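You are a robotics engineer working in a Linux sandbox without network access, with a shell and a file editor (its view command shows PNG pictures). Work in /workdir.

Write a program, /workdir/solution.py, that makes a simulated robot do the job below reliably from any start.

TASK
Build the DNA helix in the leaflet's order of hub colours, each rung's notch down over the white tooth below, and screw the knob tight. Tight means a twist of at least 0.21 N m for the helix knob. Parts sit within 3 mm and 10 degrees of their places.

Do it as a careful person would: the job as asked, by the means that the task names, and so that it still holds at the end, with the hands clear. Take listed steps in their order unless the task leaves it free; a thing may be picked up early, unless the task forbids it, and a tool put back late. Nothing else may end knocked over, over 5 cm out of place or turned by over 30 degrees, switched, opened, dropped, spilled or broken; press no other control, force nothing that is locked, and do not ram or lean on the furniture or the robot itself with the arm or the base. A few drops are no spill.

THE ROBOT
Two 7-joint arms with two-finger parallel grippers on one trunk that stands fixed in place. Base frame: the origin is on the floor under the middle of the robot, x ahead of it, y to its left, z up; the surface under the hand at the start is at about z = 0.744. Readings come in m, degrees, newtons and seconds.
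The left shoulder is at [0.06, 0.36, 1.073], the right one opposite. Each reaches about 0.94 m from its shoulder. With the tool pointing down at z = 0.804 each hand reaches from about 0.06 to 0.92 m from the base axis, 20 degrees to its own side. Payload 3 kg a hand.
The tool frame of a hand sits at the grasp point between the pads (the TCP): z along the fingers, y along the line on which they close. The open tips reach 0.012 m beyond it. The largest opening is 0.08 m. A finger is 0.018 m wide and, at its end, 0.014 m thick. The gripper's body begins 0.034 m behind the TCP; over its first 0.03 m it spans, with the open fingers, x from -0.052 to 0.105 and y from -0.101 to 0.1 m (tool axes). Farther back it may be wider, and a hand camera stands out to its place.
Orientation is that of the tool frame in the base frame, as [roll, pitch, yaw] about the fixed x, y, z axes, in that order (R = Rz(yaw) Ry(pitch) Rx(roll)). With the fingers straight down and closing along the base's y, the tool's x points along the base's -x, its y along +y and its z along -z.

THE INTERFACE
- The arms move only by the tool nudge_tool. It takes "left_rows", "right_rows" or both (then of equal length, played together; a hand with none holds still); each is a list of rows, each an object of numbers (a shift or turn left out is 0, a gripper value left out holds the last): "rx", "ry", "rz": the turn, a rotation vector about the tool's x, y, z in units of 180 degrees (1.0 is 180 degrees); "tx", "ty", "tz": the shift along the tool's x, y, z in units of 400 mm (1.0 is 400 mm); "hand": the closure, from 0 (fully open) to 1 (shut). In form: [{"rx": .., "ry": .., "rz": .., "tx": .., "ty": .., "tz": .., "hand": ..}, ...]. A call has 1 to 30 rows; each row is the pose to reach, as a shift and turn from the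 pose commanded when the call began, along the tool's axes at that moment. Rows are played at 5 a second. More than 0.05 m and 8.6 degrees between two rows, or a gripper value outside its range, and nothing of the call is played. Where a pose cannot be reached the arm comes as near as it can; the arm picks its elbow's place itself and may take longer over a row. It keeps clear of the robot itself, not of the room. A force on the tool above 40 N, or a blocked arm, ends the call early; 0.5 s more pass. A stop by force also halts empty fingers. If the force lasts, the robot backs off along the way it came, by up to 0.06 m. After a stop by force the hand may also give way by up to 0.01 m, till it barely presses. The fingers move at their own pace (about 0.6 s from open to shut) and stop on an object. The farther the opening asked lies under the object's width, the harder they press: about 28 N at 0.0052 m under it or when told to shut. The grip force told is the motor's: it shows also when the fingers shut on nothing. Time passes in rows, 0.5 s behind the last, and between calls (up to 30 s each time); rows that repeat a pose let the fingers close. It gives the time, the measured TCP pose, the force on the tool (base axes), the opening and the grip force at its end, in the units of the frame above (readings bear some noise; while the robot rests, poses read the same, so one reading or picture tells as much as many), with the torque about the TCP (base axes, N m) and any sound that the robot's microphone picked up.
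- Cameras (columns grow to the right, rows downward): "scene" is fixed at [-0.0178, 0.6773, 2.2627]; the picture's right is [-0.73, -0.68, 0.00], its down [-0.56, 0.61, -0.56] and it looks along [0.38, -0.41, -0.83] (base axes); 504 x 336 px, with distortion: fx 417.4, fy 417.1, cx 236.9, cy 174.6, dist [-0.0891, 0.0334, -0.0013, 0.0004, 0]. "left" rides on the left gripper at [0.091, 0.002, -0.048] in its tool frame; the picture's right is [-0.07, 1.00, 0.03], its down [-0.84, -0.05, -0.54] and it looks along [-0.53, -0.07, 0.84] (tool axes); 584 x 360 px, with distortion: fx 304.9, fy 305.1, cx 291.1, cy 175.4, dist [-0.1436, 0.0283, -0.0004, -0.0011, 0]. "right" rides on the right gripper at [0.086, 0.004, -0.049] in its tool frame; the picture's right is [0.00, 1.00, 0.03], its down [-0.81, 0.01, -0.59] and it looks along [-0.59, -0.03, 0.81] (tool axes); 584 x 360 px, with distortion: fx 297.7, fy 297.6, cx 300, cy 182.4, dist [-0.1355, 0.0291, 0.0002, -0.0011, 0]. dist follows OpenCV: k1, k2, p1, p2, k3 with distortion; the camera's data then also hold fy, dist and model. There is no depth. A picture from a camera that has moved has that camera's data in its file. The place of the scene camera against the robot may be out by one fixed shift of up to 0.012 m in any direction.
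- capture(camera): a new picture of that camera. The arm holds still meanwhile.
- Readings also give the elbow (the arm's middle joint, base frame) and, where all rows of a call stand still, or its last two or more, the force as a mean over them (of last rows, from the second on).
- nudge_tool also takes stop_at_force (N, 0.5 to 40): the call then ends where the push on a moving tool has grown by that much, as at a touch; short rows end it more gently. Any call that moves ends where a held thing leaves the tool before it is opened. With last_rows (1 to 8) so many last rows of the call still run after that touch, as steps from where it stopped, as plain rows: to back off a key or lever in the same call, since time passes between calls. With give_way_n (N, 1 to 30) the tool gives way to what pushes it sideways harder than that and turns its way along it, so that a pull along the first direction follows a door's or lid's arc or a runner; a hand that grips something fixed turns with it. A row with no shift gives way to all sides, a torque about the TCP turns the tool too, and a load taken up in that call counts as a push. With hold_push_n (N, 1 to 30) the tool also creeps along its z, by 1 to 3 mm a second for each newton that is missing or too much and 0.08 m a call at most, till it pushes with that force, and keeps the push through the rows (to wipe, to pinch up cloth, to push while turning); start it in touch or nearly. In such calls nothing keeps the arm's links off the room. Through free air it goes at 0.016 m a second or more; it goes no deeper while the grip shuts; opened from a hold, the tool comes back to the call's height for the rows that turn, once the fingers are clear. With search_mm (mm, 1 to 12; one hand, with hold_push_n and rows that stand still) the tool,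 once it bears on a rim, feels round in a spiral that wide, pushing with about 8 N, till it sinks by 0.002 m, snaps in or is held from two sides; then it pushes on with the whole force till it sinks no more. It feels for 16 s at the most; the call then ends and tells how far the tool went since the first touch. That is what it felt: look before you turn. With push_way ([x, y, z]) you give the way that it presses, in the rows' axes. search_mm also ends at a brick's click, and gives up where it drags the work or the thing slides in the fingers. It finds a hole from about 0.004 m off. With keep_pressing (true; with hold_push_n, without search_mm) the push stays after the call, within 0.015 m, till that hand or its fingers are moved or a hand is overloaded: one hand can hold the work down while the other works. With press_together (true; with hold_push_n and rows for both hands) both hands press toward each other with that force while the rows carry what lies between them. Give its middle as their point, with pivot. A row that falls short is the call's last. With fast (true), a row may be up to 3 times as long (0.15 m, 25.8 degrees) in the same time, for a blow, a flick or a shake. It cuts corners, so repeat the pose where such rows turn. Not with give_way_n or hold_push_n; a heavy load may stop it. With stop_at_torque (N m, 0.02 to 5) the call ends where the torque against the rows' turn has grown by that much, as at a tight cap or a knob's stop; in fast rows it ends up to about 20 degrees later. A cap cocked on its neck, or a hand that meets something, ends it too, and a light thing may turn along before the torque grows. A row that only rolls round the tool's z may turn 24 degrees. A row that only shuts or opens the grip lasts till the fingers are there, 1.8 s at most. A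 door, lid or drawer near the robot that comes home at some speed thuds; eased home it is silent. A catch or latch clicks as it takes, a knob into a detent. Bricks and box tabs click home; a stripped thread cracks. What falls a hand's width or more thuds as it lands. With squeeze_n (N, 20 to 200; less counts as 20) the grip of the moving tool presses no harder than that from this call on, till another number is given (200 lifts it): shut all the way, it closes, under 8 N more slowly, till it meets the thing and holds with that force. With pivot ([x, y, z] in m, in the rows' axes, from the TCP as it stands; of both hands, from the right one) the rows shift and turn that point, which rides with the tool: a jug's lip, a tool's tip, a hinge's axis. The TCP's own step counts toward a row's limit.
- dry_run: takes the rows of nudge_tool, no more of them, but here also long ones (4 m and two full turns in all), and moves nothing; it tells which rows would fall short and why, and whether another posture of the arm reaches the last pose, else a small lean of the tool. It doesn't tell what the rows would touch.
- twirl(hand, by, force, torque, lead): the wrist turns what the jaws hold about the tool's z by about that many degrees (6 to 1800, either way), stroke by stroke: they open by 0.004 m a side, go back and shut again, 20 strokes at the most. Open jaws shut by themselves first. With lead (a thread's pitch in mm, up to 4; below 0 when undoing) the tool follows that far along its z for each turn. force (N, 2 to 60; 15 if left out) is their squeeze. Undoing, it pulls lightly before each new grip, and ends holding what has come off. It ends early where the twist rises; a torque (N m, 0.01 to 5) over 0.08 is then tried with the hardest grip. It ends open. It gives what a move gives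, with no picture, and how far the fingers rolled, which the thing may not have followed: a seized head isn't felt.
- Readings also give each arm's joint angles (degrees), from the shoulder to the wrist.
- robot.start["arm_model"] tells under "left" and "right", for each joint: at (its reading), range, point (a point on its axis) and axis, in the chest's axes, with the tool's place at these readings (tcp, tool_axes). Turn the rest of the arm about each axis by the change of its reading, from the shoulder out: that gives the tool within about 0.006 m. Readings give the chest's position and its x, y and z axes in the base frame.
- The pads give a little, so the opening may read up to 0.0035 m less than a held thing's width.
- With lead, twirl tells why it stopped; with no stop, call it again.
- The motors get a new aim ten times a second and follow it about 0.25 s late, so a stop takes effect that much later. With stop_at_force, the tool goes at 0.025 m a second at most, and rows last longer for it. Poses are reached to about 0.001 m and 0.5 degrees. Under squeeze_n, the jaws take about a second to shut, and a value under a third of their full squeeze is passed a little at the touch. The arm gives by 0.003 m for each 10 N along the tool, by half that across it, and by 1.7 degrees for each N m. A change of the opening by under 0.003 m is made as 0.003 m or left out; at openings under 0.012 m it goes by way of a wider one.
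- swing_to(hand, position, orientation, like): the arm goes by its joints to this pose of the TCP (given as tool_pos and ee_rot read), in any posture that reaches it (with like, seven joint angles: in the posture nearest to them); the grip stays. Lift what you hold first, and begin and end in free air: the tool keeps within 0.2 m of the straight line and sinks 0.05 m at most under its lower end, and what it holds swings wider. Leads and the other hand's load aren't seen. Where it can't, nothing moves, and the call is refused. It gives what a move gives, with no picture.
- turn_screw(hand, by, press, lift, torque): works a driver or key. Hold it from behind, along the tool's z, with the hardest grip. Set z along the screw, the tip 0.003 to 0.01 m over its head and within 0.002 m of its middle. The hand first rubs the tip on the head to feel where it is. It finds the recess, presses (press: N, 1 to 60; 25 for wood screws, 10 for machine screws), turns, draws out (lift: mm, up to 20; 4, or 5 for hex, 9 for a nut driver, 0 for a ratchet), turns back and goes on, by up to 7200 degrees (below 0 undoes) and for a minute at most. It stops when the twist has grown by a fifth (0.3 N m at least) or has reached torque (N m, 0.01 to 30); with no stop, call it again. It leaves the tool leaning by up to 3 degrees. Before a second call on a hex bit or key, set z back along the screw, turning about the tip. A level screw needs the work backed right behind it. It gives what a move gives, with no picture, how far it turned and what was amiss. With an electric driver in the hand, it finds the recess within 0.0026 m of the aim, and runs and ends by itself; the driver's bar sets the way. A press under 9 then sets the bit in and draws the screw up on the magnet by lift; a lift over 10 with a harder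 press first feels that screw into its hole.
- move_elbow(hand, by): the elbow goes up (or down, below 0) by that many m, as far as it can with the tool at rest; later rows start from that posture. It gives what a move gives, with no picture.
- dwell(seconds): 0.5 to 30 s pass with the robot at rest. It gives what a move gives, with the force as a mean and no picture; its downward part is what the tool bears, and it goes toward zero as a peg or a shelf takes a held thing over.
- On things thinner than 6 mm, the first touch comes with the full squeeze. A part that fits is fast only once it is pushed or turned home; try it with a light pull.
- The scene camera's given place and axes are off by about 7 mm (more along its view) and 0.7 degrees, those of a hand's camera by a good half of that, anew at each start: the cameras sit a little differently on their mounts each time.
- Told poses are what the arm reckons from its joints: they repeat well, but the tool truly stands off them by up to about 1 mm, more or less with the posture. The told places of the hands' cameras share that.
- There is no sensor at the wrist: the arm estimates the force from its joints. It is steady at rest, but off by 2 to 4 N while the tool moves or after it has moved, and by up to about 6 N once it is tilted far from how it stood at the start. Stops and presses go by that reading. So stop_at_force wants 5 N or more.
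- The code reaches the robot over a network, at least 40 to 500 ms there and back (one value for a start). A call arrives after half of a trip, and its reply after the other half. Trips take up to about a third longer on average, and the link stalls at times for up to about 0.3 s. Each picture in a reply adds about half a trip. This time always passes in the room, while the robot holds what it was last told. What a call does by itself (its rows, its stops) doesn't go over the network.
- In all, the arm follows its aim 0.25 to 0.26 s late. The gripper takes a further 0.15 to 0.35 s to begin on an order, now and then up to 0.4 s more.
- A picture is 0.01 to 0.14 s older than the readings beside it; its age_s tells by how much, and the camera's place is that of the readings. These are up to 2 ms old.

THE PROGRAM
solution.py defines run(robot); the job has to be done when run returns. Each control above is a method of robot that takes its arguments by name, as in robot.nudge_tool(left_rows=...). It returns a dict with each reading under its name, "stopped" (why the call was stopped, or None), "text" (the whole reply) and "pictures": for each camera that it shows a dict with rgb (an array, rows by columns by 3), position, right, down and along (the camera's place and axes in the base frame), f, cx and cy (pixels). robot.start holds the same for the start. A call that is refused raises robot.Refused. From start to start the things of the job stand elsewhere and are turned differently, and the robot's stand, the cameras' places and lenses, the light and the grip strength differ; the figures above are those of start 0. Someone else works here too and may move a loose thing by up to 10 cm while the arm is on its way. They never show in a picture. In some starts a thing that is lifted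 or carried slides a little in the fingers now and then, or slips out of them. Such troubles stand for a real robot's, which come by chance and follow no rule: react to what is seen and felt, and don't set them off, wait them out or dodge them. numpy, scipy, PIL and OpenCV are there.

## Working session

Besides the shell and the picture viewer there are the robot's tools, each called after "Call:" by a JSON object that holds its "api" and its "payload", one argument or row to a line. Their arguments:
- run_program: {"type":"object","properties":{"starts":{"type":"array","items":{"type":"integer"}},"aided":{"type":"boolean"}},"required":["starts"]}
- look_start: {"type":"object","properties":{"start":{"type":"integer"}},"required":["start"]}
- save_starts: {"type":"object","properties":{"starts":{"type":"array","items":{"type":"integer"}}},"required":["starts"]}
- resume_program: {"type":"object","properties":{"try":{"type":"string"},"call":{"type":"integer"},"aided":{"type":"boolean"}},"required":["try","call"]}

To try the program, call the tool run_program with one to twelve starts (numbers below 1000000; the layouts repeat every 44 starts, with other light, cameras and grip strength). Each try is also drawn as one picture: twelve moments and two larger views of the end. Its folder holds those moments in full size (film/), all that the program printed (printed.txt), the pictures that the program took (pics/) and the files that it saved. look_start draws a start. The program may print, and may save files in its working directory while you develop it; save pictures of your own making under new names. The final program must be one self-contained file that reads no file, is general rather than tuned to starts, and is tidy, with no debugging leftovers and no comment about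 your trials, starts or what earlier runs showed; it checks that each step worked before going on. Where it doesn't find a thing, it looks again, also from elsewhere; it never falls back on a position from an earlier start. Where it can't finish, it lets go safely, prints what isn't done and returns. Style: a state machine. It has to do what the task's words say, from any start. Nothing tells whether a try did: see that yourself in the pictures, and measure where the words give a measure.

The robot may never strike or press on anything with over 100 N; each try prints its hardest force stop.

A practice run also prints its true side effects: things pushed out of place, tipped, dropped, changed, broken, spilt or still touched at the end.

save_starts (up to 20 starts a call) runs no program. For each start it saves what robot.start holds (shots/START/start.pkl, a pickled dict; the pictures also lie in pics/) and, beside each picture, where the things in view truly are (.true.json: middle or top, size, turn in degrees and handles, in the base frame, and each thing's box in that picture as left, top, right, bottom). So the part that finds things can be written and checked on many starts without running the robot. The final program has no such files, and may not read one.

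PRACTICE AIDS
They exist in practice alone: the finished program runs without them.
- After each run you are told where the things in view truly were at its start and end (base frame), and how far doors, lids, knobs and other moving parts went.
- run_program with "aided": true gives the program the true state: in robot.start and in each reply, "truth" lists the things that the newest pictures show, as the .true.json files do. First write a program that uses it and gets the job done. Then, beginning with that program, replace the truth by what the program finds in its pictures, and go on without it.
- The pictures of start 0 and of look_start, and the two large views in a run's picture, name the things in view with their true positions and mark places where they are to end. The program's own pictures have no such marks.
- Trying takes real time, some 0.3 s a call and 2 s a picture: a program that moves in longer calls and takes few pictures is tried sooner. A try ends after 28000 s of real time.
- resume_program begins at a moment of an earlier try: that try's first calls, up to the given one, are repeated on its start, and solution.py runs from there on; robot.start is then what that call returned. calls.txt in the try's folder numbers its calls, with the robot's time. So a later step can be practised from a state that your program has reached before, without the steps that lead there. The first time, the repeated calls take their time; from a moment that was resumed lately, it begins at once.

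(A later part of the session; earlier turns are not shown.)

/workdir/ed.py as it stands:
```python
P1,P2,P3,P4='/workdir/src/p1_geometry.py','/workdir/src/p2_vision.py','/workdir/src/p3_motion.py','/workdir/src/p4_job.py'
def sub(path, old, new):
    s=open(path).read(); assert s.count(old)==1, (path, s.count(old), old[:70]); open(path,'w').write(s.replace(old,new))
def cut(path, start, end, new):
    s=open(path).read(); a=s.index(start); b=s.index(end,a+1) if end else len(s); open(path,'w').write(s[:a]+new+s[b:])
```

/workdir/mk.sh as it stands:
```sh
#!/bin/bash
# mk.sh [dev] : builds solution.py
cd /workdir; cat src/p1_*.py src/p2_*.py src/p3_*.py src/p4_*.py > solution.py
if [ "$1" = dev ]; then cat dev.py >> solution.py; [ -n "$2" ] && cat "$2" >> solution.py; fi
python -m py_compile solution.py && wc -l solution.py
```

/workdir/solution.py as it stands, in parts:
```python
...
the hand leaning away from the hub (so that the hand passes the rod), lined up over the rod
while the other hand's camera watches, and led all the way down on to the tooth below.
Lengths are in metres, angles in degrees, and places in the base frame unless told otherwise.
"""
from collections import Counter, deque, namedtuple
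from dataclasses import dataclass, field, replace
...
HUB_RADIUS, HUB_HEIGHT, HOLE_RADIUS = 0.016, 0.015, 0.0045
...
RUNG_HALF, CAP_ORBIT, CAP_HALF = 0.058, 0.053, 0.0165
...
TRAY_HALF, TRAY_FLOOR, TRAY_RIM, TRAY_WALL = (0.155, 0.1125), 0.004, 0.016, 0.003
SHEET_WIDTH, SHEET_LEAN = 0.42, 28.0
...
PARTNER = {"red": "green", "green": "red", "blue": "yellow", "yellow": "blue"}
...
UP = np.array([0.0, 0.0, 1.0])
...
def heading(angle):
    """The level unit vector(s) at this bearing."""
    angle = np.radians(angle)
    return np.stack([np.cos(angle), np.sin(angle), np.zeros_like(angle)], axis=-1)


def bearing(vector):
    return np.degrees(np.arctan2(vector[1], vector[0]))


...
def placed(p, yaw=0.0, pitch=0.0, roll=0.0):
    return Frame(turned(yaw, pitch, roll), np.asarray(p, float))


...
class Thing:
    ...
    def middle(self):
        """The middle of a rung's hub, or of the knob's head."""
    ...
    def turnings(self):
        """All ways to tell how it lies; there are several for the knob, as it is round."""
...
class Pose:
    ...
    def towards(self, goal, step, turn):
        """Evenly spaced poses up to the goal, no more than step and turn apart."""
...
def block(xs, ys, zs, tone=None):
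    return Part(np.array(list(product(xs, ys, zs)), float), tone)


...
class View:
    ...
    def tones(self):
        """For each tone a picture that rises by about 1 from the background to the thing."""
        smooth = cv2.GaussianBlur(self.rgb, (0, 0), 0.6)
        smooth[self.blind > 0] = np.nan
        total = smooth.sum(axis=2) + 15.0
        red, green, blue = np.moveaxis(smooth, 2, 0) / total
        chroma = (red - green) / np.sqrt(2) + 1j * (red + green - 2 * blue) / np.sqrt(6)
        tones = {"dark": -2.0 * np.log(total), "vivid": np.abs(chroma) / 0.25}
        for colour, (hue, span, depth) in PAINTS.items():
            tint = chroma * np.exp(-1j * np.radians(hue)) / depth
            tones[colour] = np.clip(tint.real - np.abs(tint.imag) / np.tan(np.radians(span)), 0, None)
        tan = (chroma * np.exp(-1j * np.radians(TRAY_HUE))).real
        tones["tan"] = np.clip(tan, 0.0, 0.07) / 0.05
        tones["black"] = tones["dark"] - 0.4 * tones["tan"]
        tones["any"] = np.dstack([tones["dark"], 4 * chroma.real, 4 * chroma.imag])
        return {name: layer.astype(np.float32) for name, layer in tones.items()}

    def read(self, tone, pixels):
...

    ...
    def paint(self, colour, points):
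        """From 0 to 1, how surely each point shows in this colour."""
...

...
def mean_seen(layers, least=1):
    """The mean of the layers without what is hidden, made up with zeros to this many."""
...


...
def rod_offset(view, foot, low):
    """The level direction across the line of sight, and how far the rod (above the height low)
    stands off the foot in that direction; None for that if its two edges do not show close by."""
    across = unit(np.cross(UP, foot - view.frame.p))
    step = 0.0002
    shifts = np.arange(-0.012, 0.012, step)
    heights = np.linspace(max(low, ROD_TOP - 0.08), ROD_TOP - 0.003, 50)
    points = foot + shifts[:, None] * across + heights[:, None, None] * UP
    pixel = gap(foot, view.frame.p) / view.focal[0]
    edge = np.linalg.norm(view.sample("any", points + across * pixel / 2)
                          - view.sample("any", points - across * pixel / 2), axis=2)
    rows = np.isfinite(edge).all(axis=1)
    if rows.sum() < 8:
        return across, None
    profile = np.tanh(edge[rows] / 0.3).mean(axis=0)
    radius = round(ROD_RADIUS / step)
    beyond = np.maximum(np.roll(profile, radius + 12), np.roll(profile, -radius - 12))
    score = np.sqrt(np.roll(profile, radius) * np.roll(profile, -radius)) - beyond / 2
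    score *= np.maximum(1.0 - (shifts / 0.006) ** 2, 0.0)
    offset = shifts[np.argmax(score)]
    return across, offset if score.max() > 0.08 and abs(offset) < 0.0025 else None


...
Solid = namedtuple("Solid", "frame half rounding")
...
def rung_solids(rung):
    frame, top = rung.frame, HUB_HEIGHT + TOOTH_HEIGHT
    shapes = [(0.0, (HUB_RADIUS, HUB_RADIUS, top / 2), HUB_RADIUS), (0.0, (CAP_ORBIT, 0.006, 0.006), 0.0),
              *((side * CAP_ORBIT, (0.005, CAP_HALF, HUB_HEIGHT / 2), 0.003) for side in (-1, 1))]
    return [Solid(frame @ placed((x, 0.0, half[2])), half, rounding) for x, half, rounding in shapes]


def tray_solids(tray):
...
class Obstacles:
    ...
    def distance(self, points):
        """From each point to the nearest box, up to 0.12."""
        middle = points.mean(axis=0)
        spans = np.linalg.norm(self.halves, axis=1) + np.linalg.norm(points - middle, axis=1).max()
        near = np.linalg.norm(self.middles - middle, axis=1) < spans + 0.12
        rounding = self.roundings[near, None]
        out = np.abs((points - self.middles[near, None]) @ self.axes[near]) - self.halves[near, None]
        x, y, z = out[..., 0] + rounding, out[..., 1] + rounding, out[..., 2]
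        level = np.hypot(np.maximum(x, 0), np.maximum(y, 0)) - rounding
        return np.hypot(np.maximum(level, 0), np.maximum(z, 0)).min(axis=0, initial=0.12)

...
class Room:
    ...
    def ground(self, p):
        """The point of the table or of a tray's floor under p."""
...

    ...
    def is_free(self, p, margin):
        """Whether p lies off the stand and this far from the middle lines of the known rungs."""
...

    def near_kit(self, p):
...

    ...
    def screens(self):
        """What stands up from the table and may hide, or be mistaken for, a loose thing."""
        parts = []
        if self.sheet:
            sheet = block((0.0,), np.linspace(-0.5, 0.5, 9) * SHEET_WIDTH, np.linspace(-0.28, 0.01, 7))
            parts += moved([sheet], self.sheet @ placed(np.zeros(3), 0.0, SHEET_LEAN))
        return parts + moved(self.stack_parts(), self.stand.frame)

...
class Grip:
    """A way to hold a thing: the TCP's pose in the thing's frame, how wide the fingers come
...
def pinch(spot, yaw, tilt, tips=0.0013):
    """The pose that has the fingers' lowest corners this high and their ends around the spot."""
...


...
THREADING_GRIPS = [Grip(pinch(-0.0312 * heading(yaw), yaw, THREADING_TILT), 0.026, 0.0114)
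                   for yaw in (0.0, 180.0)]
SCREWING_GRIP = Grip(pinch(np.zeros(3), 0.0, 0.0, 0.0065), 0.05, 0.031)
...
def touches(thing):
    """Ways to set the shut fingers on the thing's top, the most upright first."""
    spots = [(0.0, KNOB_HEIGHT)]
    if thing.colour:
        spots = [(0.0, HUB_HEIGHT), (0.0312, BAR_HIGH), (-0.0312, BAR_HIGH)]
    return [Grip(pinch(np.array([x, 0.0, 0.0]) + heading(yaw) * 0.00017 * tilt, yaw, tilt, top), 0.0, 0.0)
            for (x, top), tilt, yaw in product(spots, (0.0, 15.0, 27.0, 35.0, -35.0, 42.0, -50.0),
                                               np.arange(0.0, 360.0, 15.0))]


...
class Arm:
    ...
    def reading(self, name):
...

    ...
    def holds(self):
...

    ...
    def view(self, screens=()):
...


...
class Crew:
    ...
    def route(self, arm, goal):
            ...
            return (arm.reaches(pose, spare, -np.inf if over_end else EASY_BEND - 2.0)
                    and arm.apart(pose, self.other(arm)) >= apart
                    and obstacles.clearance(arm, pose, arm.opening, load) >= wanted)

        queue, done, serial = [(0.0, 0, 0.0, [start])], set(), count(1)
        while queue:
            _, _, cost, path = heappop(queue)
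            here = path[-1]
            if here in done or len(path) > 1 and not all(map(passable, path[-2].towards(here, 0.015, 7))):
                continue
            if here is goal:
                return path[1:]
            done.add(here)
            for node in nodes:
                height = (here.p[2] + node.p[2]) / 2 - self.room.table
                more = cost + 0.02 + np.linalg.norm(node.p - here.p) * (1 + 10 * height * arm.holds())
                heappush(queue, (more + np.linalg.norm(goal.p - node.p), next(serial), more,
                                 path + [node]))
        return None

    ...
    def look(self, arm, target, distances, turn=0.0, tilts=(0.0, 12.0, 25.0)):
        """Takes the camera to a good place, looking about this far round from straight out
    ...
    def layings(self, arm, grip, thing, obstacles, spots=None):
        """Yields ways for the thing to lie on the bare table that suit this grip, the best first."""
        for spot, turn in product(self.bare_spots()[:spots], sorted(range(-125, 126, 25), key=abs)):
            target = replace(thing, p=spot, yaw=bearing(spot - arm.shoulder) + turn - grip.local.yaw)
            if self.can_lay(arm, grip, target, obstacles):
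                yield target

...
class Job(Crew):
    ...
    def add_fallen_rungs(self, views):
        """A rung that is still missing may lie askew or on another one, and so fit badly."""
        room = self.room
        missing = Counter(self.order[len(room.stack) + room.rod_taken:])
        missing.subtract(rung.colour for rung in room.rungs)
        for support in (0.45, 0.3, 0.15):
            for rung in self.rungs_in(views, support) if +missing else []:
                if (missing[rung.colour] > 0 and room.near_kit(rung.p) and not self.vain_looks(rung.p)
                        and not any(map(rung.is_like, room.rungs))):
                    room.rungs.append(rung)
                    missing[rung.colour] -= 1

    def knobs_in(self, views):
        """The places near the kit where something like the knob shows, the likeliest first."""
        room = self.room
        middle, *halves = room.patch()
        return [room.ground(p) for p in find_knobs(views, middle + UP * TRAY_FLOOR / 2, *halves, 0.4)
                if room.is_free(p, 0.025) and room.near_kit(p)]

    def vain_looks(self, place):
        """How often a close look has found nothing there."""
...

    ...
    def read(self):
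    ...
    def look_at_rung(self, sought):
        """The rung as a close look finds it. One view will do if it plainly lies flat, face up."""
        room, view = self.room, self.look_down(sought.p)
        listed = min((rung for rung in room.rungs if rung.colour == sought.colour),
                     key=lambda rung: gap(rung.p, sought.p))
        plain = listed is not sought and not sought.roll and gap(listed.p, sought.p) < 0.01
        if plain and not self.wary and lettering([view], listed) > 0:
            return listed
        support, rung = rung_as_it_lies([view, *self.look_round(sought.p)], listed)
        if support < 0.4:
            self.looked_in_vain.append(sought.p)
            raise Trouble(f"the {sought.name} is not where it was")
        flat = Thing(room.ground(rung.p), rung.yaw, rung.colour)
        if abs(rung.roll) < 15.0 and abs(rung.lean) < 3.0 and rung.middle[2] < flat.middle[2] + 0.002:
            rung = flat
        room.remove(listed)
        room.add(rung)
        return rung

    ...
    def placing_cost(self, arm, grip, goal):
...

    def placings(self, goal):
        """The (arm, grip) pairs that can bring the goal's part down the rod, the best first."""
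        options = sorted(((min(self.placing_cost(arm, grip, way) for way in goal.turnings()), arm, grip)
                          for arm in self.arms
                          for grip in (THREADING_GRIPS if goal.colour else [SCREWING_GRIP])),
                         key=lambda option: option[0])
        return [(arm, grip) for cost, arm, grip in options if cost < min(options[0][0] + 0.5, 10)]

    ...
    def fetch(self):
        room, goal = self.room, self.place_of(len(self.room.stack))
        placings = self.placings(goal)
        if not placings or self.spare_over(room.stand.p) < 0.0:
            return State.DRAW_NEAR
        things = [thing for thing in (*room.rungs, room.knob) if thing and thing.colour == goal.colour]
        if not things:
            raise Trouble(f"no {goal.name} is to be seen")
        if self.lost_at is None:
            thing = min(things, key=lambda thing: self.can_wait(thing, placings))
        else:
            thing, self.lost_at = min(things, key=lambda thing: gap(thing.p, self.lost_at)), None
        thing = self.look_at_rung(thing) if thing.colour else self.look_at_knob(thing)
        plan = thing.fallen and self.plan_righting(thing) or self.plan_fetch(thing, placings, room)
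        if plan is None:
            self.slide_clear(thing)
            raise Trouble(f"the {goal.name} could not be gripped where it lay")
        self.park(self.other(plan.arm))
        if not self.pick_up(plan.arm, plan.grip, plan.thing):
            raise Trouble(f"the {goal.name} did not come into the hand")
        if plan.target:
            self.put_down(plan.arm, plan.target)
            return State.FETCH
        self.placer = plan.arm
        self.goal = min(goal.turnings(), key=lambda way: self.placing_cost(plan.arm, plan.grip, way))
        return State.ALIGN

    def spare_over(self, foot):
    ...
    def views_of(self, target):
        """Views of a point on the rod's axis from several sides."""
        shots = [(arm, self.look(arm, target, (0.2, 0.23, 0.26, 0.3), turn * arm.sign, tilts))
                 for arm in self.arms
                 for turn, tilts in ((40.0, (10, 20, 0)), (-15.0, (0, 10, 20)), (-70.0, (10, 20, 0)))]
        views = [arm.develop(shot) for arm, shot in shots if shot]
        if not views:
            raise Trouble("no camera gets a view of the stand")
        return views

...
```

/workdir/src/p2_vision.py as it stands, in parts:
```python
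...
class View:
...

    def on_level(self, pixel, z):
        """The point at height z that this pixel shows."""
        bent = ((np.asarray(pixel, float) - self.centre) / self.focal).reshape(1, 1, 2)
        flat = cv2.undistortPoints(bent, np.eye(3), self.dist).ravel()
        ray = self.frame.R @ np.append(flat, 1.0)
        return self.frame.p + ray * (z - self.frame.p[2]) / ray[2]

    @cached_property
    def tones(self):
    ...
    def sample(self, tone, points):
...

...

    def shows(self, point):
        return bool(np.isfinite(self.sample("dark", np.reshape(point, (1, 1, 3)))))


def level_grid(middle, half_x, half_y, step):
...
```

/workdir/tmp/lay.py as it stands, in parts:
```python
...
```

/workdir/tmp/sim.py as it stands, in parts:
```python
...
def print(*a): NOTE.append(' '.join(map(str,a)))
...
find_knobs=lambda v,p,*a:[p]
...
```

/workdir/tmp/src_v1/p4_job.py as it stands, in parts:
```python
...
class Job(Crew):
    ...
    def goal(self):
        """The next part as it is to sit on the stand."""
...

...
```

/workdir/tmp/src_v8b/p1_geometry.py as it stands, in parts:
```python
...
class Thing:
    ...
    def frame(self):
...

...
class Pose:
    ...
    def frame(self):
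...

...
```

```bash
cd /workdir; sed -n 291,365p src/p2_vision.py; echo ...; sed -n 380,482p src/p2_vision.py; echo ...; sed -n 505,650p src/p2_vision.py
```

```text
# ---------------------------------------------------------------------------- finding things
YAWS = np.arange(0.0, 360.0, 4.0)


def bar_match(views, hub, colour):
    """For each of the YAWS, from 0 to 1, how well a rung's two bars show around this point."""
    spokes = heading(YAWS)[:, None] * np.linspace(0.021, 0.044, 8)[:, None]
    own, other = (mean_seen(np.hstack([view.paint(tone, hub + side * spokes) for view in views]).T, 8)
                  for tone, side in ((colour, -1), (PARTNER[colour], 1)))
    return gaussian_filter1d(np.sqrt(own * other), 1.5, mode="wrap")


def find_rungs(view, middle, half_x, half_y, ground, support=0.5):
    """The rungs within this patch, taken to lie flat; ground(p) is the floor's point under p."""
    grid = level_grid(middle + UP * BAR_HIGH, half_x, half_y, 0.002)
    disc = cv2.getStructuringElement(cv2.MORPH_ELLIPSE, (15, 15)).astype(np.float32)
    hints = []
    for colour in PAINTS:
        filled = cv2.filter2D(np.nan_to_num(view.paint(colour, grid)), -1, disc / disc.sum())
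        for index in peaks(cv2.GaussianBlur(filled, (0, 0), 1.0), 0.55, 9):
            bars = bar_match([view], grid[index], colour)
            if bars.max() > 0.35:
                hints.append((bars.max() + filled[index], colour,
                              placed(ground(grid[index]), YAWS[np.argmax(bars)])))
    rungs = []
    for _, colour, frame in sorted(hints, key=lambda hint: -hint[0]):
        fit = fit_thing([view], rung_parts(colour), frame @ placed((0.003, 0.0, 0.0)),
                        flat_spread(0.005, 8.0))
        rung = upright(fit.frame, colour)
        if fit.support > support and not any(map(rung.is_like, rungs)):
            rungs.append(rung)
    return rungs


def lettering(views, rung):
    """Above zero if the views show white letters on the side taken for the rung's top, and
    none on the other side."""
    frame, evidence = rung.frame, 0.0
    for view in views:
        facing = unit(view.frame.p - frame.p) @ frame.R[:, 2]
        marks = []
        for side, tone in ((-1, rung.colour), (1, PARTNER[rung.colour])):
            middle = np.array([side * 0.033, 0.0005, BAR_HIGH if facing > 0 else BAR_LOW])
            face = frame(level_grid(middle, 0.0115, 0.003, 0.001))
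            paint = np.mean(view.sample(tone, face) + view.sample("dark", face), axis=1)
            if tone != "yellow" and np.isfinite(paint).all():
                marks.append(min(paint[:5].max(), paint[-5:].max()) - paint[6:-6].min())
        evidence += (facing - np.clip(facing, -0.3, 0.3)) * (max(marks, default=0.6) - 0.6)
    return evidence


def rung_as_it_lies(views, hint):
    """(support, rung) at about the hint's place, however it leans or has rolled."""
    middles = np.array([level_grid(hint.middle + UP * rise, 0.018, 0.018, 0.003)
                        for rise in np.arange(0.0, 0.025, 0.004)]).reshape(-1, 1, 3)
    spine, best = np.linspace(0.017, 0.047, 8)[:, None], (-1.0,)
    for yaw, lean in product(hint.yaw + np.arange(-12, 13, 4), np.arange(-25, 26, 5)):
        along = turned(yaw, lean)[:, 0]
        score = mean_seen([np.minimum(view.sample(tone, middles + along * stretch), 0.9).T
                           for view in views
                           for tone, stretch in ((hint.colour, -spine), (hint.colour, spine - 0.032),
                                                 (PARTNER[hint.colour], spine))]).mean(axis=0)
        best = max(best, (score.max(), yaw, lean, np.argmax(score)))
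    _, yaw, lean, index = best
    parts = [Part(part.points - UP * HUB_HEIGHT / 2, part.tone)
             for part in rung_parts(hint.colour)[:-2]]
    spread = (0.003, 0.003, 0.003, 15.0, 4.0, 4.0)
    fits = [fit_outline(views, parts, placed(middles[index, 0], yaw, lean, roll), spread,
                        reaches=LONG_REACHES) for roll in range(-80, 81, 20)]
    fit = fit_outline(views, parts, max(fits, key=lambda fit: fit.support).frame, spread)
    yaw, lean, roll = Rotation.from_matrix(fit.frame.R).as_euler("ZYX", degrees=True)
    rung = Thing(hint.p, yaw, hint.colour, lean, roll).around(fit.frame.p)
    return fit.support, replace(rung, roll=wrap(roll + 180.0 * (lettering(views, rung) < 0)))


...
    if bars.max() > 0.45 and hub > 0.5 and fit.support > 0.3:
        return upright(fit.frame, goal.colour)
    return None


def best_fitting(views, parts, hints, support):
    """Of the hints (score, place), the places where this round thing fits, the best first."""
    fits = [(score, fit_outline(views, parts, placed(place), flat_spread(0.005, 0.0),
                                reaches=LONG_REACHES)) for score, place in hints[:15]]
    fits.sort(key=lambda item: -item[0] * item[1].support ** 2)
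    return [fit.frame.p for _, fit in fits if fit.support > support]


def find_stands(views, middle, half_x, half_y, stack):
    """Places of the stand, the likeliest first. It is known by the near half of its dark rim,
    which the stack (parts in the stand's frame) does not hide."""
    grid = level_grid(middle, half_x, half_y, 0.004)
    rims = []
    for view, way in product(views, heading(np.arange(0.0, 360.0, 15.0))):
        inside, outside = (grid + UP * 0.6 * BASE_HEIGHT + way * (BASE_RADIUS + more)
                           for more in (-0.003, 0.011))
        rim = np.tanh(view.sample("black", inside) - view.sample("black", outside))
        rim -= view.sample("vivid", inside) > 0.5
        rims.append(np.where((view.frame.p - inside) @ way > -0.03, rim, np.nan))
    score = cv2.GaussianBlur(mean_seen(rims, 16), (0, 0), 0.8)
    hints = [(score[index], grid[index]) for index in peaks(score, 0.4, 15)]
    return best_fitting(views, BASE_PARTS + stack, hints, 0.15)


def find_knobs(views, middle, half_x, half_y, support):
    """Places of the knob, a dark spot with light on most sides, the likeliest first."""
    grid, lift = level_grid(middle, half_x, half_y, 0.003), UP * 0.7 * KNOB_HEIGHT
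    disc = cv2.getStructuringElement(cv2.MORPH_ELLIPSE, (9, 9))
    scores = []
    for view in views:
        black = view.sample("black", grid + lift) - 3.0 * (view.sample("vivid", grid + lift) > 0.5)
        seen, total = (cv2.filter2D(np.float32(layer), -1, disc / disc.sum())
                       for layer in (np.isfinite(black), np.nan_to_num(black)))
        around = [view.sample("black", grid + lift + way * (KNOB_RADIUS + 0.01))
                  for way in heading(np.arange(0.0, 360.0, 30.0))]
        contrast = total / np.where(seen > 0.6, seen, np.nan) - around
        scores.append(np.sort(contrast, axis=0)[2:7].mean(axis=0))
    score = cv2.GaussianBlur(mean_seen(scores), (0, 0), 1.0)
    hints = [(score[index], grid[index]) for index in peaks(score, 0.4, 9)]
    return best_fitting(views, KNOB_PARTS, hints, support)


def knob_as_it_lies(views, place):
    """(support, knob) at about this place: upright, on its head, on its rim or on its side."""
    options = []
    for lean, yaw in ((0.0, 0.0), (180.0, 0.0), *product((FALLEN_LEAN, 90.0), range(0, 360, 40))):
        fit = fit_outline(views, parts_of(Thing(place, lean=lean)), placed(place, yaw),
                          flat_spread(0.005, 15.0), reaches=LONG_REACHES)
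        options.append((fit.support + 0.08 * (lean == 0), replace(upright(fit.frame), lean=lean)))
    return max(options, key=lambda option: option[0])


def find_trays(views, middle, half_x, half_y):
    """The trays on the table at the middle's height."""
    step = 0.004
    length, width = (2 * half / step for half in TRAY_HALF)
    hints = []
    for yaw in np.arange(0.0, 180.0, 4.0):
        reach = np.hypot(half_x, half_y)
        grid = placed(middle + UP * TRAY_RIM, yaw)(level_grid(np.zeros(3), reach, reach, step))
        tan = mean_seen(np.sign([view.sample("tan", grid) - 0.45 for view in views]))
        inner, edge, outer = (cv2.boxFilter(tan, -1, (round(width + grow), round(length + grow)),
                                            normalize=False) for grow in (-8, 0, 8))
        score = (2 * edge - inner - outer) / (16 * (length + width))
        hints += [(score[index], placed(grid[index] - UP * TRAY_RIM, yaw))
                  for index in peaks(score, 0.45, 25)]
    trays = []
    for _, frame in sorted(hints, key=lambda hint: -hint[0]):
        if len(trays) < 2 and all(gap(tray.p, frame.p) > 0.2 for tray in trays):
            trays.append(upright(fit_outline(views, TRAY_PARTS, frame,
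                                             flat_spread(0.01, 3.0)).frame))
    return trays


def find_tooth(views, foot):
    """The yaw of the bare stand, from the white tooth on its collar; None if none stands out.
    All views find it together; then those in which the rod does not hide it tell its middle."""
    yaws = np.arange(0.0, 360.0)
    orbits = np.linspace(TOOTH_ORBIT, HUB_RADIUS, 5)[:, None, None]
    lights, hidden = [], []
    for view in views:
        frame = fit_outline([view], STAND_PARTS, placed(foot), (0.002, 0.002, 0.001, 0, 0, 0)).frame
        ring = frame(heading(yaws + NOTCH) * orbits + UP * (COLLAR_TOP + 0.45 * TOOTH_HEIGHT))
        lights.append(-view.sample("dark", ring).mean(axis=0) / 2)
        hidden.append(np.abs(wrap(yaws + NOTCH - bearing(frame.p - view.frame.p))) < 30.0)
    smooth = np.where(hidden, np.nan, gaussian_filter1d(lights, 5.0, mode="wrap"))
    beside = np.fmax(np.roll(smooth, 30, axis=1), np.roll(smooth, -30, axis=1))
    score = gaussian_filter1d(mean_seen(smooth - beside, 2), 3.0, mode="wrap")
    best = np.argmax(score)
    aside = wrap(yaws - yaws[best])
    if score[best] <= max(0.06, 2.0 * score[np.abs(aside) > 30].max()):
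        return None
    lights = np.array(lights)[np.isfinite(smooth[:, best])]
    shine = np.nan_to_num(lights - np.nanmedian(lights, axis=1)[:, None]) * (np.abs(aside) < 25)
    weights = np.clip(shine - shine.max(axis=1)[:, None] / 2, 0.0, None).sum(axis=0)
    return wrap(yaws[best] + weights @ aside / max(weights.sum(), 1e-6))


...

def fit_mounts(sightings):
    """From (camera number, view, rung) for many views: how each of the two cameras truly sits
    against the place that its views assume. None if the views are too few or disagree."""
    hubs, rows = [], []
    for camera, view, rung in sightings:
        same = [number for number, hub in enumerate(hubs)
                if hub.colour == rung.colour and gap(hub.p, rung.p) < 0.025]
        if not same:
            hubs.append(rung)
        rows.append((camera, view, same[0] if same else len(hubs) - 1,
                     view.project(rung.p + UP * HUB_HEIGHT)))
    if min(sum(row[0] == camera for row in rows) for camera in (0, 1)) < 10:
        return None
    tops = np.array([hub.p for hub in hubs]) + UP * HUB_HEIGHT

    def fixes(guess):
        return [nudged(placed(np.zeros(3)), change * np.repeat((0.003, 0.3), 3))
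                for change in guess[:12].reshape(2, 6)]

    def misses(guess):
        places = tops + 0.01 * guess[13:].reshape(-1, 2) @ np.eye(2, 3) + UP * 0.001 * guess[12]
        fix = fixes(guess)
        return np.concatenate([view.project(places[number], view.frame @ fix[camera]) - pixel
                               for camera, view, number, pixel in rows])

    guess = np.zeros(13 + 2 * len(hubs))
    for loss in ("soft_l1", "cauchy"):
        guess = least_squares(lambda guess: np.append(misses(guess) / 0.5, guess[:13]),
                              guess, loss=loss).x
    return fixes(guess) if np.median(np.abs(misses(guess))) < 0.7 else None


# ---------------------------------------------------------------------------- the leaflet
def find_header(view, stand):
    """The frame of the leaflet's top line: a long dark ridge, level, somewhere behind the
    stand. Its x points away from the reader. None if no such line shows."""
    step = 0.002
    middle = stand + (0.32, 0.0, HEADER_HEIGHT)
    grid = level_grid(middle, 0.3, 0.5, step)
    above, on, below = (cv2.blur(view.sample("dark", grid + UP * rise), (3, 1))
                        for rise in (0.007, 0.0, -0.007))
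    ridge = np.clip(np.nan_to_num(on - np.maximum(above, below)), -0.1, 0.5)
    centre = (ridge.shape[1] / 2, ridge.shape[0] / 2)
    best = (0.12, None)
    for yaw in np.arange(-35.0, 35.0, 0.5):
        level = cv2.warpAffine(ridge, cv2.getRotationMatrix2D(centre, -yaw, 1.0), ridge.shape[::-1])
        score = cv2.blur(level, (int(0.8 * SHEET_WIDTH / step), 3))
        index = np.unravel_index(np.argmax(score), score.shape)
        if score[index] > best[0]:
            best = (score[index], placed(middle, yaw) @ placed(grid[index] - middle))
    return best[1]


# Bold capitals in hundredths of an em: the advance, then strokes as x, y, x, y, ...
GLYPHS = {
    "B": (72, (14, 6, 14, 66, 50, 66, 58, 53, 48, 38, 14, 38, 50, 37, 60, 21, 50, 6, 14, 6)),
    "D": (72, (14, 6, 14, 66, 45, 66, 58, 53, 60, 36, 58, 19, 45, 6, 14, 6)),
    "E": (67, (56, 66, 14, 66, 14, 6, 57, 6), (14, 37, 53, 37)),
    "G": (78, (63, 54, 52, 66, 28, 66, 13, 50, 13, 22, 28, 6, 50, 6, 65, 14, 65, 32, 46, 32)),
    "L": (61, (14, 66, 14, 6, 53, 6)),
    "N": (72, (14, 6, 14, 66, 58, 6, 58, 66)),
    "O": (78, (28, 6, 12, 22, 12, 50, 28, 66, 50, 66, 66, 50, 66, 22, 50, 6, 28, 6)),
    "R": (72, (14, 6, 14, 66, 50, 66, 59, 52, 48, 37, 14, 37), (42, 35, 61, 6)),
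    "U": (72, (14, 66, 14, 20, 26, 6, 46, 6, 58, 20, 58, 66)),
    "W": (94, (9, 66, 25, 6, 47, 66, 69, 6, 85, 66)),
    "Y": (67, (11, 66, 33, 32, 56, 66), (33, 32, 33, 6)),
}
SPACE = 28


@lru_cache
def word_picture(word):
    """The word between two spaces at 16 pixels an em, blurred, and its advance in pixels."""
    advance = SPACE + sum(GLYPHS[letter][0] for letter in word)
    ink = np.zeros((100, advance + SPACE), np.uint8)
    pen = SPACE
    for letter in word:
        width, *strokes = GLYPHS[letter]
        lines = [np.reshape(stroke, (-1, 2)) + (pen, 14) for stroke in strokes]
        cv2.polylines(ink, [line.astype(np.int32) for line in lines], False, 255, 13)
        pen += width
    small = cv2.resize(ink[::-1].astype(np.float32), None, fx=0.16, fy=0.16,
                       interpolation=cv2.INTER_AREA)
    small = cv2.GaussianBlur(small, (0, 0), 1.8)
    return small - small.mean(axis=1, keepdims=True), round(advance * 0.16)


def best_wording(strip, counts):
    """The order of these colour words that fits the end of the strip best: (score, order,
    the column where the last word ends)."""
    level = gaussian_filter1d(strip, 40.0, axis=1)
    matches = {}
    for colour in counts:
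        picture, advance = word_picture(colour.upper())
        match = cv2.matchTemplate(strip - level, picture, cv2.TM_CCOEFF_NORMED).max(axis=0)
        matches[colour] = np.pad(match * advance, (0, picture.shape[1] - 1))

    @lru_cache(maxsize=None)
    def tail(left):
        """For each column, the score of the words left if they begin there, and the first."""
        if not left:
            ink = cv2.blur(strip[6:-6].mean(axis=0)[None] - strip.min(axis=0), (25, 1))[0]
            return -150.0 * np.roll(ink, -17) / max(np.percentile(ink, 75), 0.05), None
        options = []
        for colour in sorted(set(left)):
            index = left.index(colour)
            rest = tail(left[:index] + left[index + 1:])[0]
            advance = word_picture(colour.upper())[1]
            rest = np.pad(maximum_filter1d(rest, 3)[advance:], (0, advance), constant_values=-1e4)
            options.append(matches[colour] + rest)
        return np.max(options, axis=0), np.array(sorted(set(left)))[np.argmax(options, axis=0)]

    left = sorted(counts.elements())
    score = tail(tuple(left))[0]
    column, order = int(np.argmax(score)), []
    while left:
        order.append(str(tail(tuple(left))[1][column]))
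        left.remove(order[-1])
        column += word_picture(order[-1].upper())[1] - 1
        column += int(np.argmax(tail(tuple(left))[0][column:column + 3]))
    return score.max(), tuple(order), column


def read_header(view, header, counts):
    """The colours that the top line lists, and the frame at the sheet's middle on that line.
    None if the words match badly or are partly hidden."""
    readings = []
    for scale in np.arange(0.955, 1.05, 0.015):
        step = scale * LETTER_SIZE / 16
        along, down = np.meshgrid(np.arange(0.3, -0.3, -step), np.arange(-9.5, 10) * step)
        points = np.stack([np.zeros_like(along), along, -down], axis=-1)
        dark = view.sample("dark", (header @ placed(np.zeros(3), 0.0, SHEET_LEAN))(points))
        score, order, end = best_wording(np.nan_to_num(dark - dark.min(axis=0)), counts)
        length = sum(word_picture(colour.upper())[1] for colour in order)
        whole = np.isfinite(dark[:, max(end - length, 0):end + 40]).all()
        readings.append((score / length, order, along[0, end], whole))
    match, order, end, whole = max(readings)
    if match < 0.6 or not whole:
        return None
    return order, header @ placed((0.0, end + HEADER_END, 0.0))
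```

```bash
cd /workdir; cat > tmp/e12.py <<'E'
import sys; sys.path.insert(0,'/workdir')
from ed import *
sub(P1,'''while the other hand's camera watches, and led all the way down on to the tooth below.
''','''while the other hand's camera watches, and led all the way down on to the tooth below.
The knob is set on the same way, spun down, and tightened by the wrist's torque reading.
The state machine is the class Job at the end of the file.
''')
sub(P2,'''            tones[colour] = np.clip(tint.real - np.abs(tint.imag) / np.tan(np.radians(span)), 0, None)
''','''            off_hue = np.abs(tint.imag) / np.tan(np.radians(span))
            tones[colour] = np.clip(tint.real - off_hue, 0, None)
''')
sub(P2,'''    own, other = (mean_seen(np.hstack([view.paint(tone, hub + side * spokes) for view in views]).T, 8)
                  for tone, side in ((colour, -1), (PARTNER[colour], 1)))
''','''    own, other = (
        mean_seen(np.hstack([view.paint(tone, hub + side * spokes) for view in views]).T, 8)
        for tone, side in ((colour, -1), (PARTNER[colour], 1)))
''')
sub(P2,'''    for yaw, lean in product(hint.yaw + np.arange(-12, 13, 4), np.arange(-25, 26, 5)):
''','''    stretches = ((hint.colour, -spine), (hint.colour, spine - 0.032), (PARTNER[hint.colour], spine))
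    for yaw, lean in product(hint.yaw + np.arange(-12, 13, 4), np.arange(-25, 26, 5)):
''')
sub(P2,'''                           for view in views
                           for tone, stretch in ((hint.colour, -spine), (hint.colour, spine - 0.032),
                                                 (PARTNER[hint.colour], spine))]).mean(axis=0)
''','''                           for view in views for tone, stretch in stretches]).mean(axis=0)
''')
sub(P2,'''    stands off the foot in that direction; None for that if its two edges do not show close by."""''','''    stands off the foot in that direction; None for that unless both its edges show close by."""''')
sub(P3,'''    shapes = [(0.0, (HUB_RADIUS, HUB_RADIUS, top / 2), HUB_RADIUS), (0.0, (CAP_ORBIT, 0.006, 0.006), 0.0),
''','''    shapes = [(0.0, (HUB_RADIUS, HUB_RADIUS, top / 2), HUB_RADIUS),
              (0.0, (CAP_ORBIT, 0.006, 0.006), 0.0),
''')
sub(P3,'''    return [Solid(frame @ placed((x, 0.0, half[2])), half, rounding) for x, half, rounding in shapes]
''','''    return [Solid(frame @ placed((x, 0.0, half[2])), half, rounding)
            for x, half, rounding in shapes]
''')
sub(P3,'''        out = np.abs((points - self.middles[near, None]) @ self.axes[near]) - self.halves[near, None]
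''','''        local = (points - self.middles[near, None]) @ self.axes[near]
        out = np.abs(local) - self.halves[near, None]
''')
sub(P3,'''            sheet = block((0.0,), np.linspace(-0.5, 0.5, 9) * SHEET_WIDTH, np.linspace(-0.28, 0.01, 7))
''','''            sheet = block((0.0,), np.linspace(-0.5, 0.5, 9) * SHEET_WIDTH,
                          np.linspace(-0.28, 0.01, 7))
''')
sub(P3,'''    return [Grip(pinch(np.array([x, 0.0, 0.0]) + heading(yaw) * 0.00017 * tilt, yaw, tilt, top), 0.0, 0.0)
            for (x, top), tilt, yaw in product(spots, (0.0, 15.0, 27.0, 35.0, -35.0, 42.0, -50.0),
                                               np.arange(0.0, 360.0, 15.0))]
''','''    tilts = (0.0, 15.0, 27.0, 35.0, -35.0, 42.0, -50.0)
    return [Grip(pinch(heading(yaw) * 0.00017 * tilt + (x, 0.0, 0.0), yaw, tilt, top), 0.0, 0.0)
            for (x, top), tilt, yaw in product(spots, tilts, np.arange(0.0, 360.0, 15.0))]
''')
sub(P4,'''            if here in done or len(path) > 1 and not all(map(passable, path[-2].towards(here, 0.015, 7))):
                continue
''','''            if here in done:
                continue
            if len(path) > 1 and not all(map(passable, path[-2].towards(here, 0.015, 7))):
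                continue
''')
sub(P4,'''                more = cost + 0.02 + np.linalg.norm(node.p - here.p) * (1 + 10 * height * arm.holds())
''','''                toll = 1 + 10 * height * arm.holds()
                more = cost + 0.02 + np.linalg.norm(node.p - here.p) * toll
''')
sub(P4,'''        """Yields ways for the thing to lie on the bare table that suit this grip, the best first."""
''','''        """Yields ways for the thing to lie on the bare table that suit this grip, best first."""
''')
sub(P4,'''            target = replace(thing, p=spot, yaw=bearing(spot - arm.shoulder) + turn - grip.local.yaw)
''','''            yaw = bearing(spot - arm.shoulder) + turn - grip.local.yaw
            target = replace(thing, p=spot, yaw=yaw)
''')
sub(P4,'''                if (missing[rung.colour] > 0 and room.near_kit(rung.p) and not self.vain_looks(rung.p)
                        and not any(map(rung.is_like, room.rungs))):
''','''                if (missing[rung.colour] > 0 and room.near_kit(rung.p)
                        and not self.vain_looks(rung.p) and not any(map(rung.is_like, room.rungs))):
''')
sub(P4,'''        return [room.ground(p) for p in find_knobs(views, middle + UP * TRAY_FLOOR / 2, *halves, 0.4)
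                if room.is_free(p, 0.025) and room.near_kit(p)]
''','''        places = find_knobs(views, middle + UP * TRAY_FLOOR / 2, *halves, 0.4)
        return [room.ground(p) for p in places if room.is_free(p, 0.025) and room.near_kit(p)]
''')
sub(P4,'''        if abs(rung.roll) < 15.0 and abs(rung.lean) < 3.0 and rung.middle[2] < flat.middle[2] + 0.002:
''','''        low = rung.middle[2] < flat.middle[2] + 0.002
        if low and abs(rung.roll) < 15.0 and abs(rung.lean) < 3.0:
''')
sub(P4,'''        options = sorted(((min(self.placing_cost(arm, grip, way) for way in goal.turnings()), arm, grip)
                          for arm in self.arms
                          for grip in (THREADING_GRIPS if goal.colour else [SCREWING_GRIP])),
                         key=lambda option: option[0])
''','''        grips = THREADING_GRIPS if goal.colour else [SCREWING_GRIP]
        options = [(min(self.placing_cost(arm, grip, way) for way in goal.turnings()), arm, grip)
                   for arm, grip in product(self.arms, grips)]
        options.sort(key=lambda option: option[0])
''')
sub(P4,'''        things = [thing for thing in (*room.rungs, room.knob) if thing and thing.colour == goal.colour]
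''','''        things = [thing for thing in (*room.rungs, room.knob)
                  if thing and thing.colour == goal.colour]
''')
sub(P4,'''        self.goal = min(goal.turnings(), key=lambda way: self.placing_cost(plan.arm, plan.grip, way))
''','''        self.goal = min(goal.turnings(),
                        key=lambda way: self.placing_cost(plan.arm, plan.grip, way))
''')
sub(P4,'''        shots = [(arm, self.look(arm, target, (0.2, 0.23, 0.26, 0.3), turn * arm.sign, tilts))
                 for arm in self.arms
                 for turn, tilts in ((40.0, (10, 20, 0)), (-15.0, (0, 10, 20)), (-70.0, (10, 20, 0)))]
''','''        sides = ((40.0, (10, 20, 0)), (-15.0, (0, 10, 20)), (-70.0, (10, 20, 0)))
        shots = [(arm, self.look(arm, target, (0.2, 0.23, 0.26, 0.3), turn * arm.sign, tilts))
                 for arm, (turn, tilts) in product(self.arms, sides)]
''')
E
python tmp/e12.py; ./mk.sh; awk 'length>100{print FILENAME": "FNR": "length}' solution.py
python - <<'E'
import re,ast,collections
s=open('/workdir/solution.py').read(); t=ast.parse(s)
names=collections.Counter()
for n in ast.walk(t):
    if isinstance(n,ast.Name): names[n.id]+=1
    elif isinstance(n,ast.Attribute): names[n.attr]+=1
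    elif isinstance(n,(ast.FunctionDef,ast.ClassDef)): names[n.name]+=1
    elif isinstance(n,ast.alias): names[n.asname or n.name]+=1
print([k for k,v in names.items() if v==1 and re.search(r'(def |class |^|, |import )'+k+r'\b( =|\(|,|:|$)',s,re.M) and not hasattr(__builtins__,k)])
# unused locals / args
for f in ast.walk(t):
    if isinstance(f,ast.FunctionDef):
        st={n.id for n in ast.walk(f) if isinstance(n,ast.Name) and isinstance(n.ctx,ast.Store)}|{a.arg for a in f.args.args}
        ld={n.id for n in ast.walk(f) if isinstance(n,ast.Name) and isinstance(n.ctx,ast.Load)}
        if st-ld-{'_','self'}: print(f.name,st-ld-{'_','self'})
E
grep -n "truth\|open(" solution.py; cat res.py | head -30; python tmp/sim.py 40 42 1 | tail -5
```

```text
2375 solution.py
['__call__', '__matmul__', 'on_level', 'shows', 'survey', 'calibrate', 'measure_stand', 'fetch', 'draw_near', 'align', 'thread', 'check_rung', 'reseat', 'run_down', 'tighten', 'check_knob', 'recover', 'give_up', 'distances', 'spacing']
# res.py RUN CALL STATE [extra.py]: builds a dev solution.py that goes on from a pickled state
import sys,subprocess,glob
run,call,state=sys.argv[1],int(sys.argv[2]),sys.argv[3]
import os; at=int(os.environ.get("AT",call)); f=glob.glob(f"/workdir/runs/{run}*/st_{call:04d}_{state}.pkl")[0]; call=at
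blob=open(f,'rb').read()
src=open('/workdir/off.py').read(); dec=src[src.index('def _dec'):src.index('def load_job')]
code=dec+f'''
_BLOB={blob!r}
def _resumed(robot):
    d = pickle.loads(_BLOB); _T['n'] = {call}; _T['truth'] = d['truth']
    arms = [Arm.__new__(Arm), Arm.__new__(Arm)]; readings = dict(d['readings']); readings.update({{k: v for k, v in robot.start.items() if k.startswith(('left_', 'right_', 'chest'))}})
    for a, s in zip(arms, d['arms']):
        a.failed_poses = []; a.__dict__.update({{k: _dec(v, arms) for k, v in s.items()}}); a.readings = readings; a.robot = robot
    real = Crew.__init__; Crew.__init__ = lambda s, r: None
    job = Job(robot); Crew.__init__ = real; job.missed_at = []; job.lost_at = None
    job.__dict__.update({{k: _dec(v, arms) for k, v in d['job'].items()}}); job.arms = arms
    return job
def _go(job): job.run(State['{state.upper()}'])
def _run(robot): _go(_resumed(robot))
'''
if len(sys.argv)>4: code+=open(sys.argv[4]).read()
open('/workdir/tmp/extra.py','w').write(code)
subprocess.run(['/workdir/mk.sh','dev','/workdir/tmp/extra.py'])
print(f.split('/')[3],call)
ok 40 0 True [ 0.56 -0.11] 10 510 [-0.016, 0.057] [('thread', 0, 'l', 96, -93), ('check_rung', 0)] 4  {} 19
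ok 41 0 True [ 0.68 -0.05] 10 465 [0.016, 0.051] [('fetch', 0, 'l', 35, -134), ('fetch', 6)] 4  {} 16
```

```bash
cd /workdir; cat > tmp/e13.py <<'E'
import sys; sys.path.insert(0,'/workdir')
from ed import *
sub(P2,'''    def on_level(self, pixel, z):
        """The point at height z that this pixel shows."""
        bent = ((np.asarray(pixel, float) - self.centre) / self.focal).reshape(1, 1, 2)
        flat = cv2.undistortPoints(bent, np.eye(3), self.dist).ravel()
        ray = self.frame.R @ np.append(flat, 1.0)
        return self.frame.p + ray * (z - self.frame.p[2]) / ray[2]

''','')
sub(P2,'''
    def shows(self, point):
        return bool(np.isfinite(self.sample("dark", np.reshape(point, (1, 1, 3)))))
''','')
E
python tmp/e13.py; ls runs/039_start186/st_09*; ls runs/039_start192/st_0[78]*; python res.py 039_start192 800 align
```

```text
runs/039_start186/st_0906_run_down.pkl
runs/039_start186/st_0929_recover.pkl
runs/039_start186/st_0939_survey.pkl
runs/039_start186/st_0953_check_knob.pkl
runs/039_start186/st_0968_tighten.pkl
runs/039_start192/st_0708_fetch.pkl
runs/039_start192/st_0725_align.pkl
runs/039_start192/st_0733_thread.pkl
runs/039_start192/st_0745_check_rung.pkl
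runs/039_start192/st_0749_fetch.pkl
runs/039_start192/st_0783_fetch.pkl
runs/039_start192/st_0800_align.pkl
runs/039_start192/st_0807_thread.pkl
runs/039_start192/st_0834_check_rung.pkl
runs/039_start192/st_0857_recover.pkl
runs/039_start192/st_0860_survey.pkl
2503 solution.py
039_start192 800
```

Call:
{"api": "resume_program", "payload": {
  "try": "039_start192",
  "call": 800,
  "aided": true
}}

```text
start 192: the program ran to its end; ended at 1806 s after 192 calls; force stops 0; side effects: none; picture: runs/040_start192/film.png
truly, at the start (base frame, m): helix stand middle [0.735, -0.246, 0.838], turned 76.0 degrees; helix rung middle [0.708, -0.44, 0.756], turned -120.0 degrees; helix rung middle [0.829, -0.049, 0.756], turned 68.0 degrees; helix rung middle [0.767, -0.606, 0.756], turned 9.0 degrees; helix rung middle [0.669, -0.044, 0.756], turned -92.0 degrees; helix rung middle [0.737, -0.046, 0.756], turned -96.0 degrees; helix rung middle [0.816, 0.103, 0.756], turned 169.0 degrees; helix rung middle [0.782, -0.417, 0.756], turned 95.0 degrees; helix rung middle [0.622, -0.458, 0.756], turned 106.0 degrees; helix rung middle [0.709, 0.086, 0.756], turned 69.0 degrees; helix rung middle [0.675, -0.575, 0.756], turned -128.0 degrees; helix knob middle [0.765, -0.514, 0.757], turned -112.0 degrees; left rung tray middle [0.763, 0.011, 0.75], turned -97.0 degrees; right rung tray middle [0.711, -0.509, 0.75], turned -82.0 degrees
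truly, at the end (base frame, m): helix stand middle [0.735, -0.246, 0.838], turned 76.0 degrees; helix rung middle [0.734, -0.246, 0.853], turned -106.0 degrees; helix rung middle [0.734, -0.246, 0.793], turned 111.0 degrees; helix rung middle [0.735, -0.247, 0.808], turned 146.0 degrees; helix rung middle [0.735, -0.246, 0.913], turned 37.0 degrees; helix rung middle [0.734, -0.246, 0.838], turned -141.0 degrees; helix rung middle [0.734, -0.246, 0.898], turned 2.0 degrees; helix rung middle [0.734, -0.246, 0.868], turned -70.0 degrees; helix rung middle [0.734, -0.246, 0.883], turned -34.0 degrees; helix rung middle [0.734, -0.246, 0.778], turned 74.0 degrees; helix rung middle [0.734, -0.246, 0.823], turned -178.0 degrees; helix knob middle [0.735, -0.246, 0.929], turned -161.0 degrees
[992] The helix is built, and the knob took a twist of 0.37 N m.
calls 992 clock 1806.0
```

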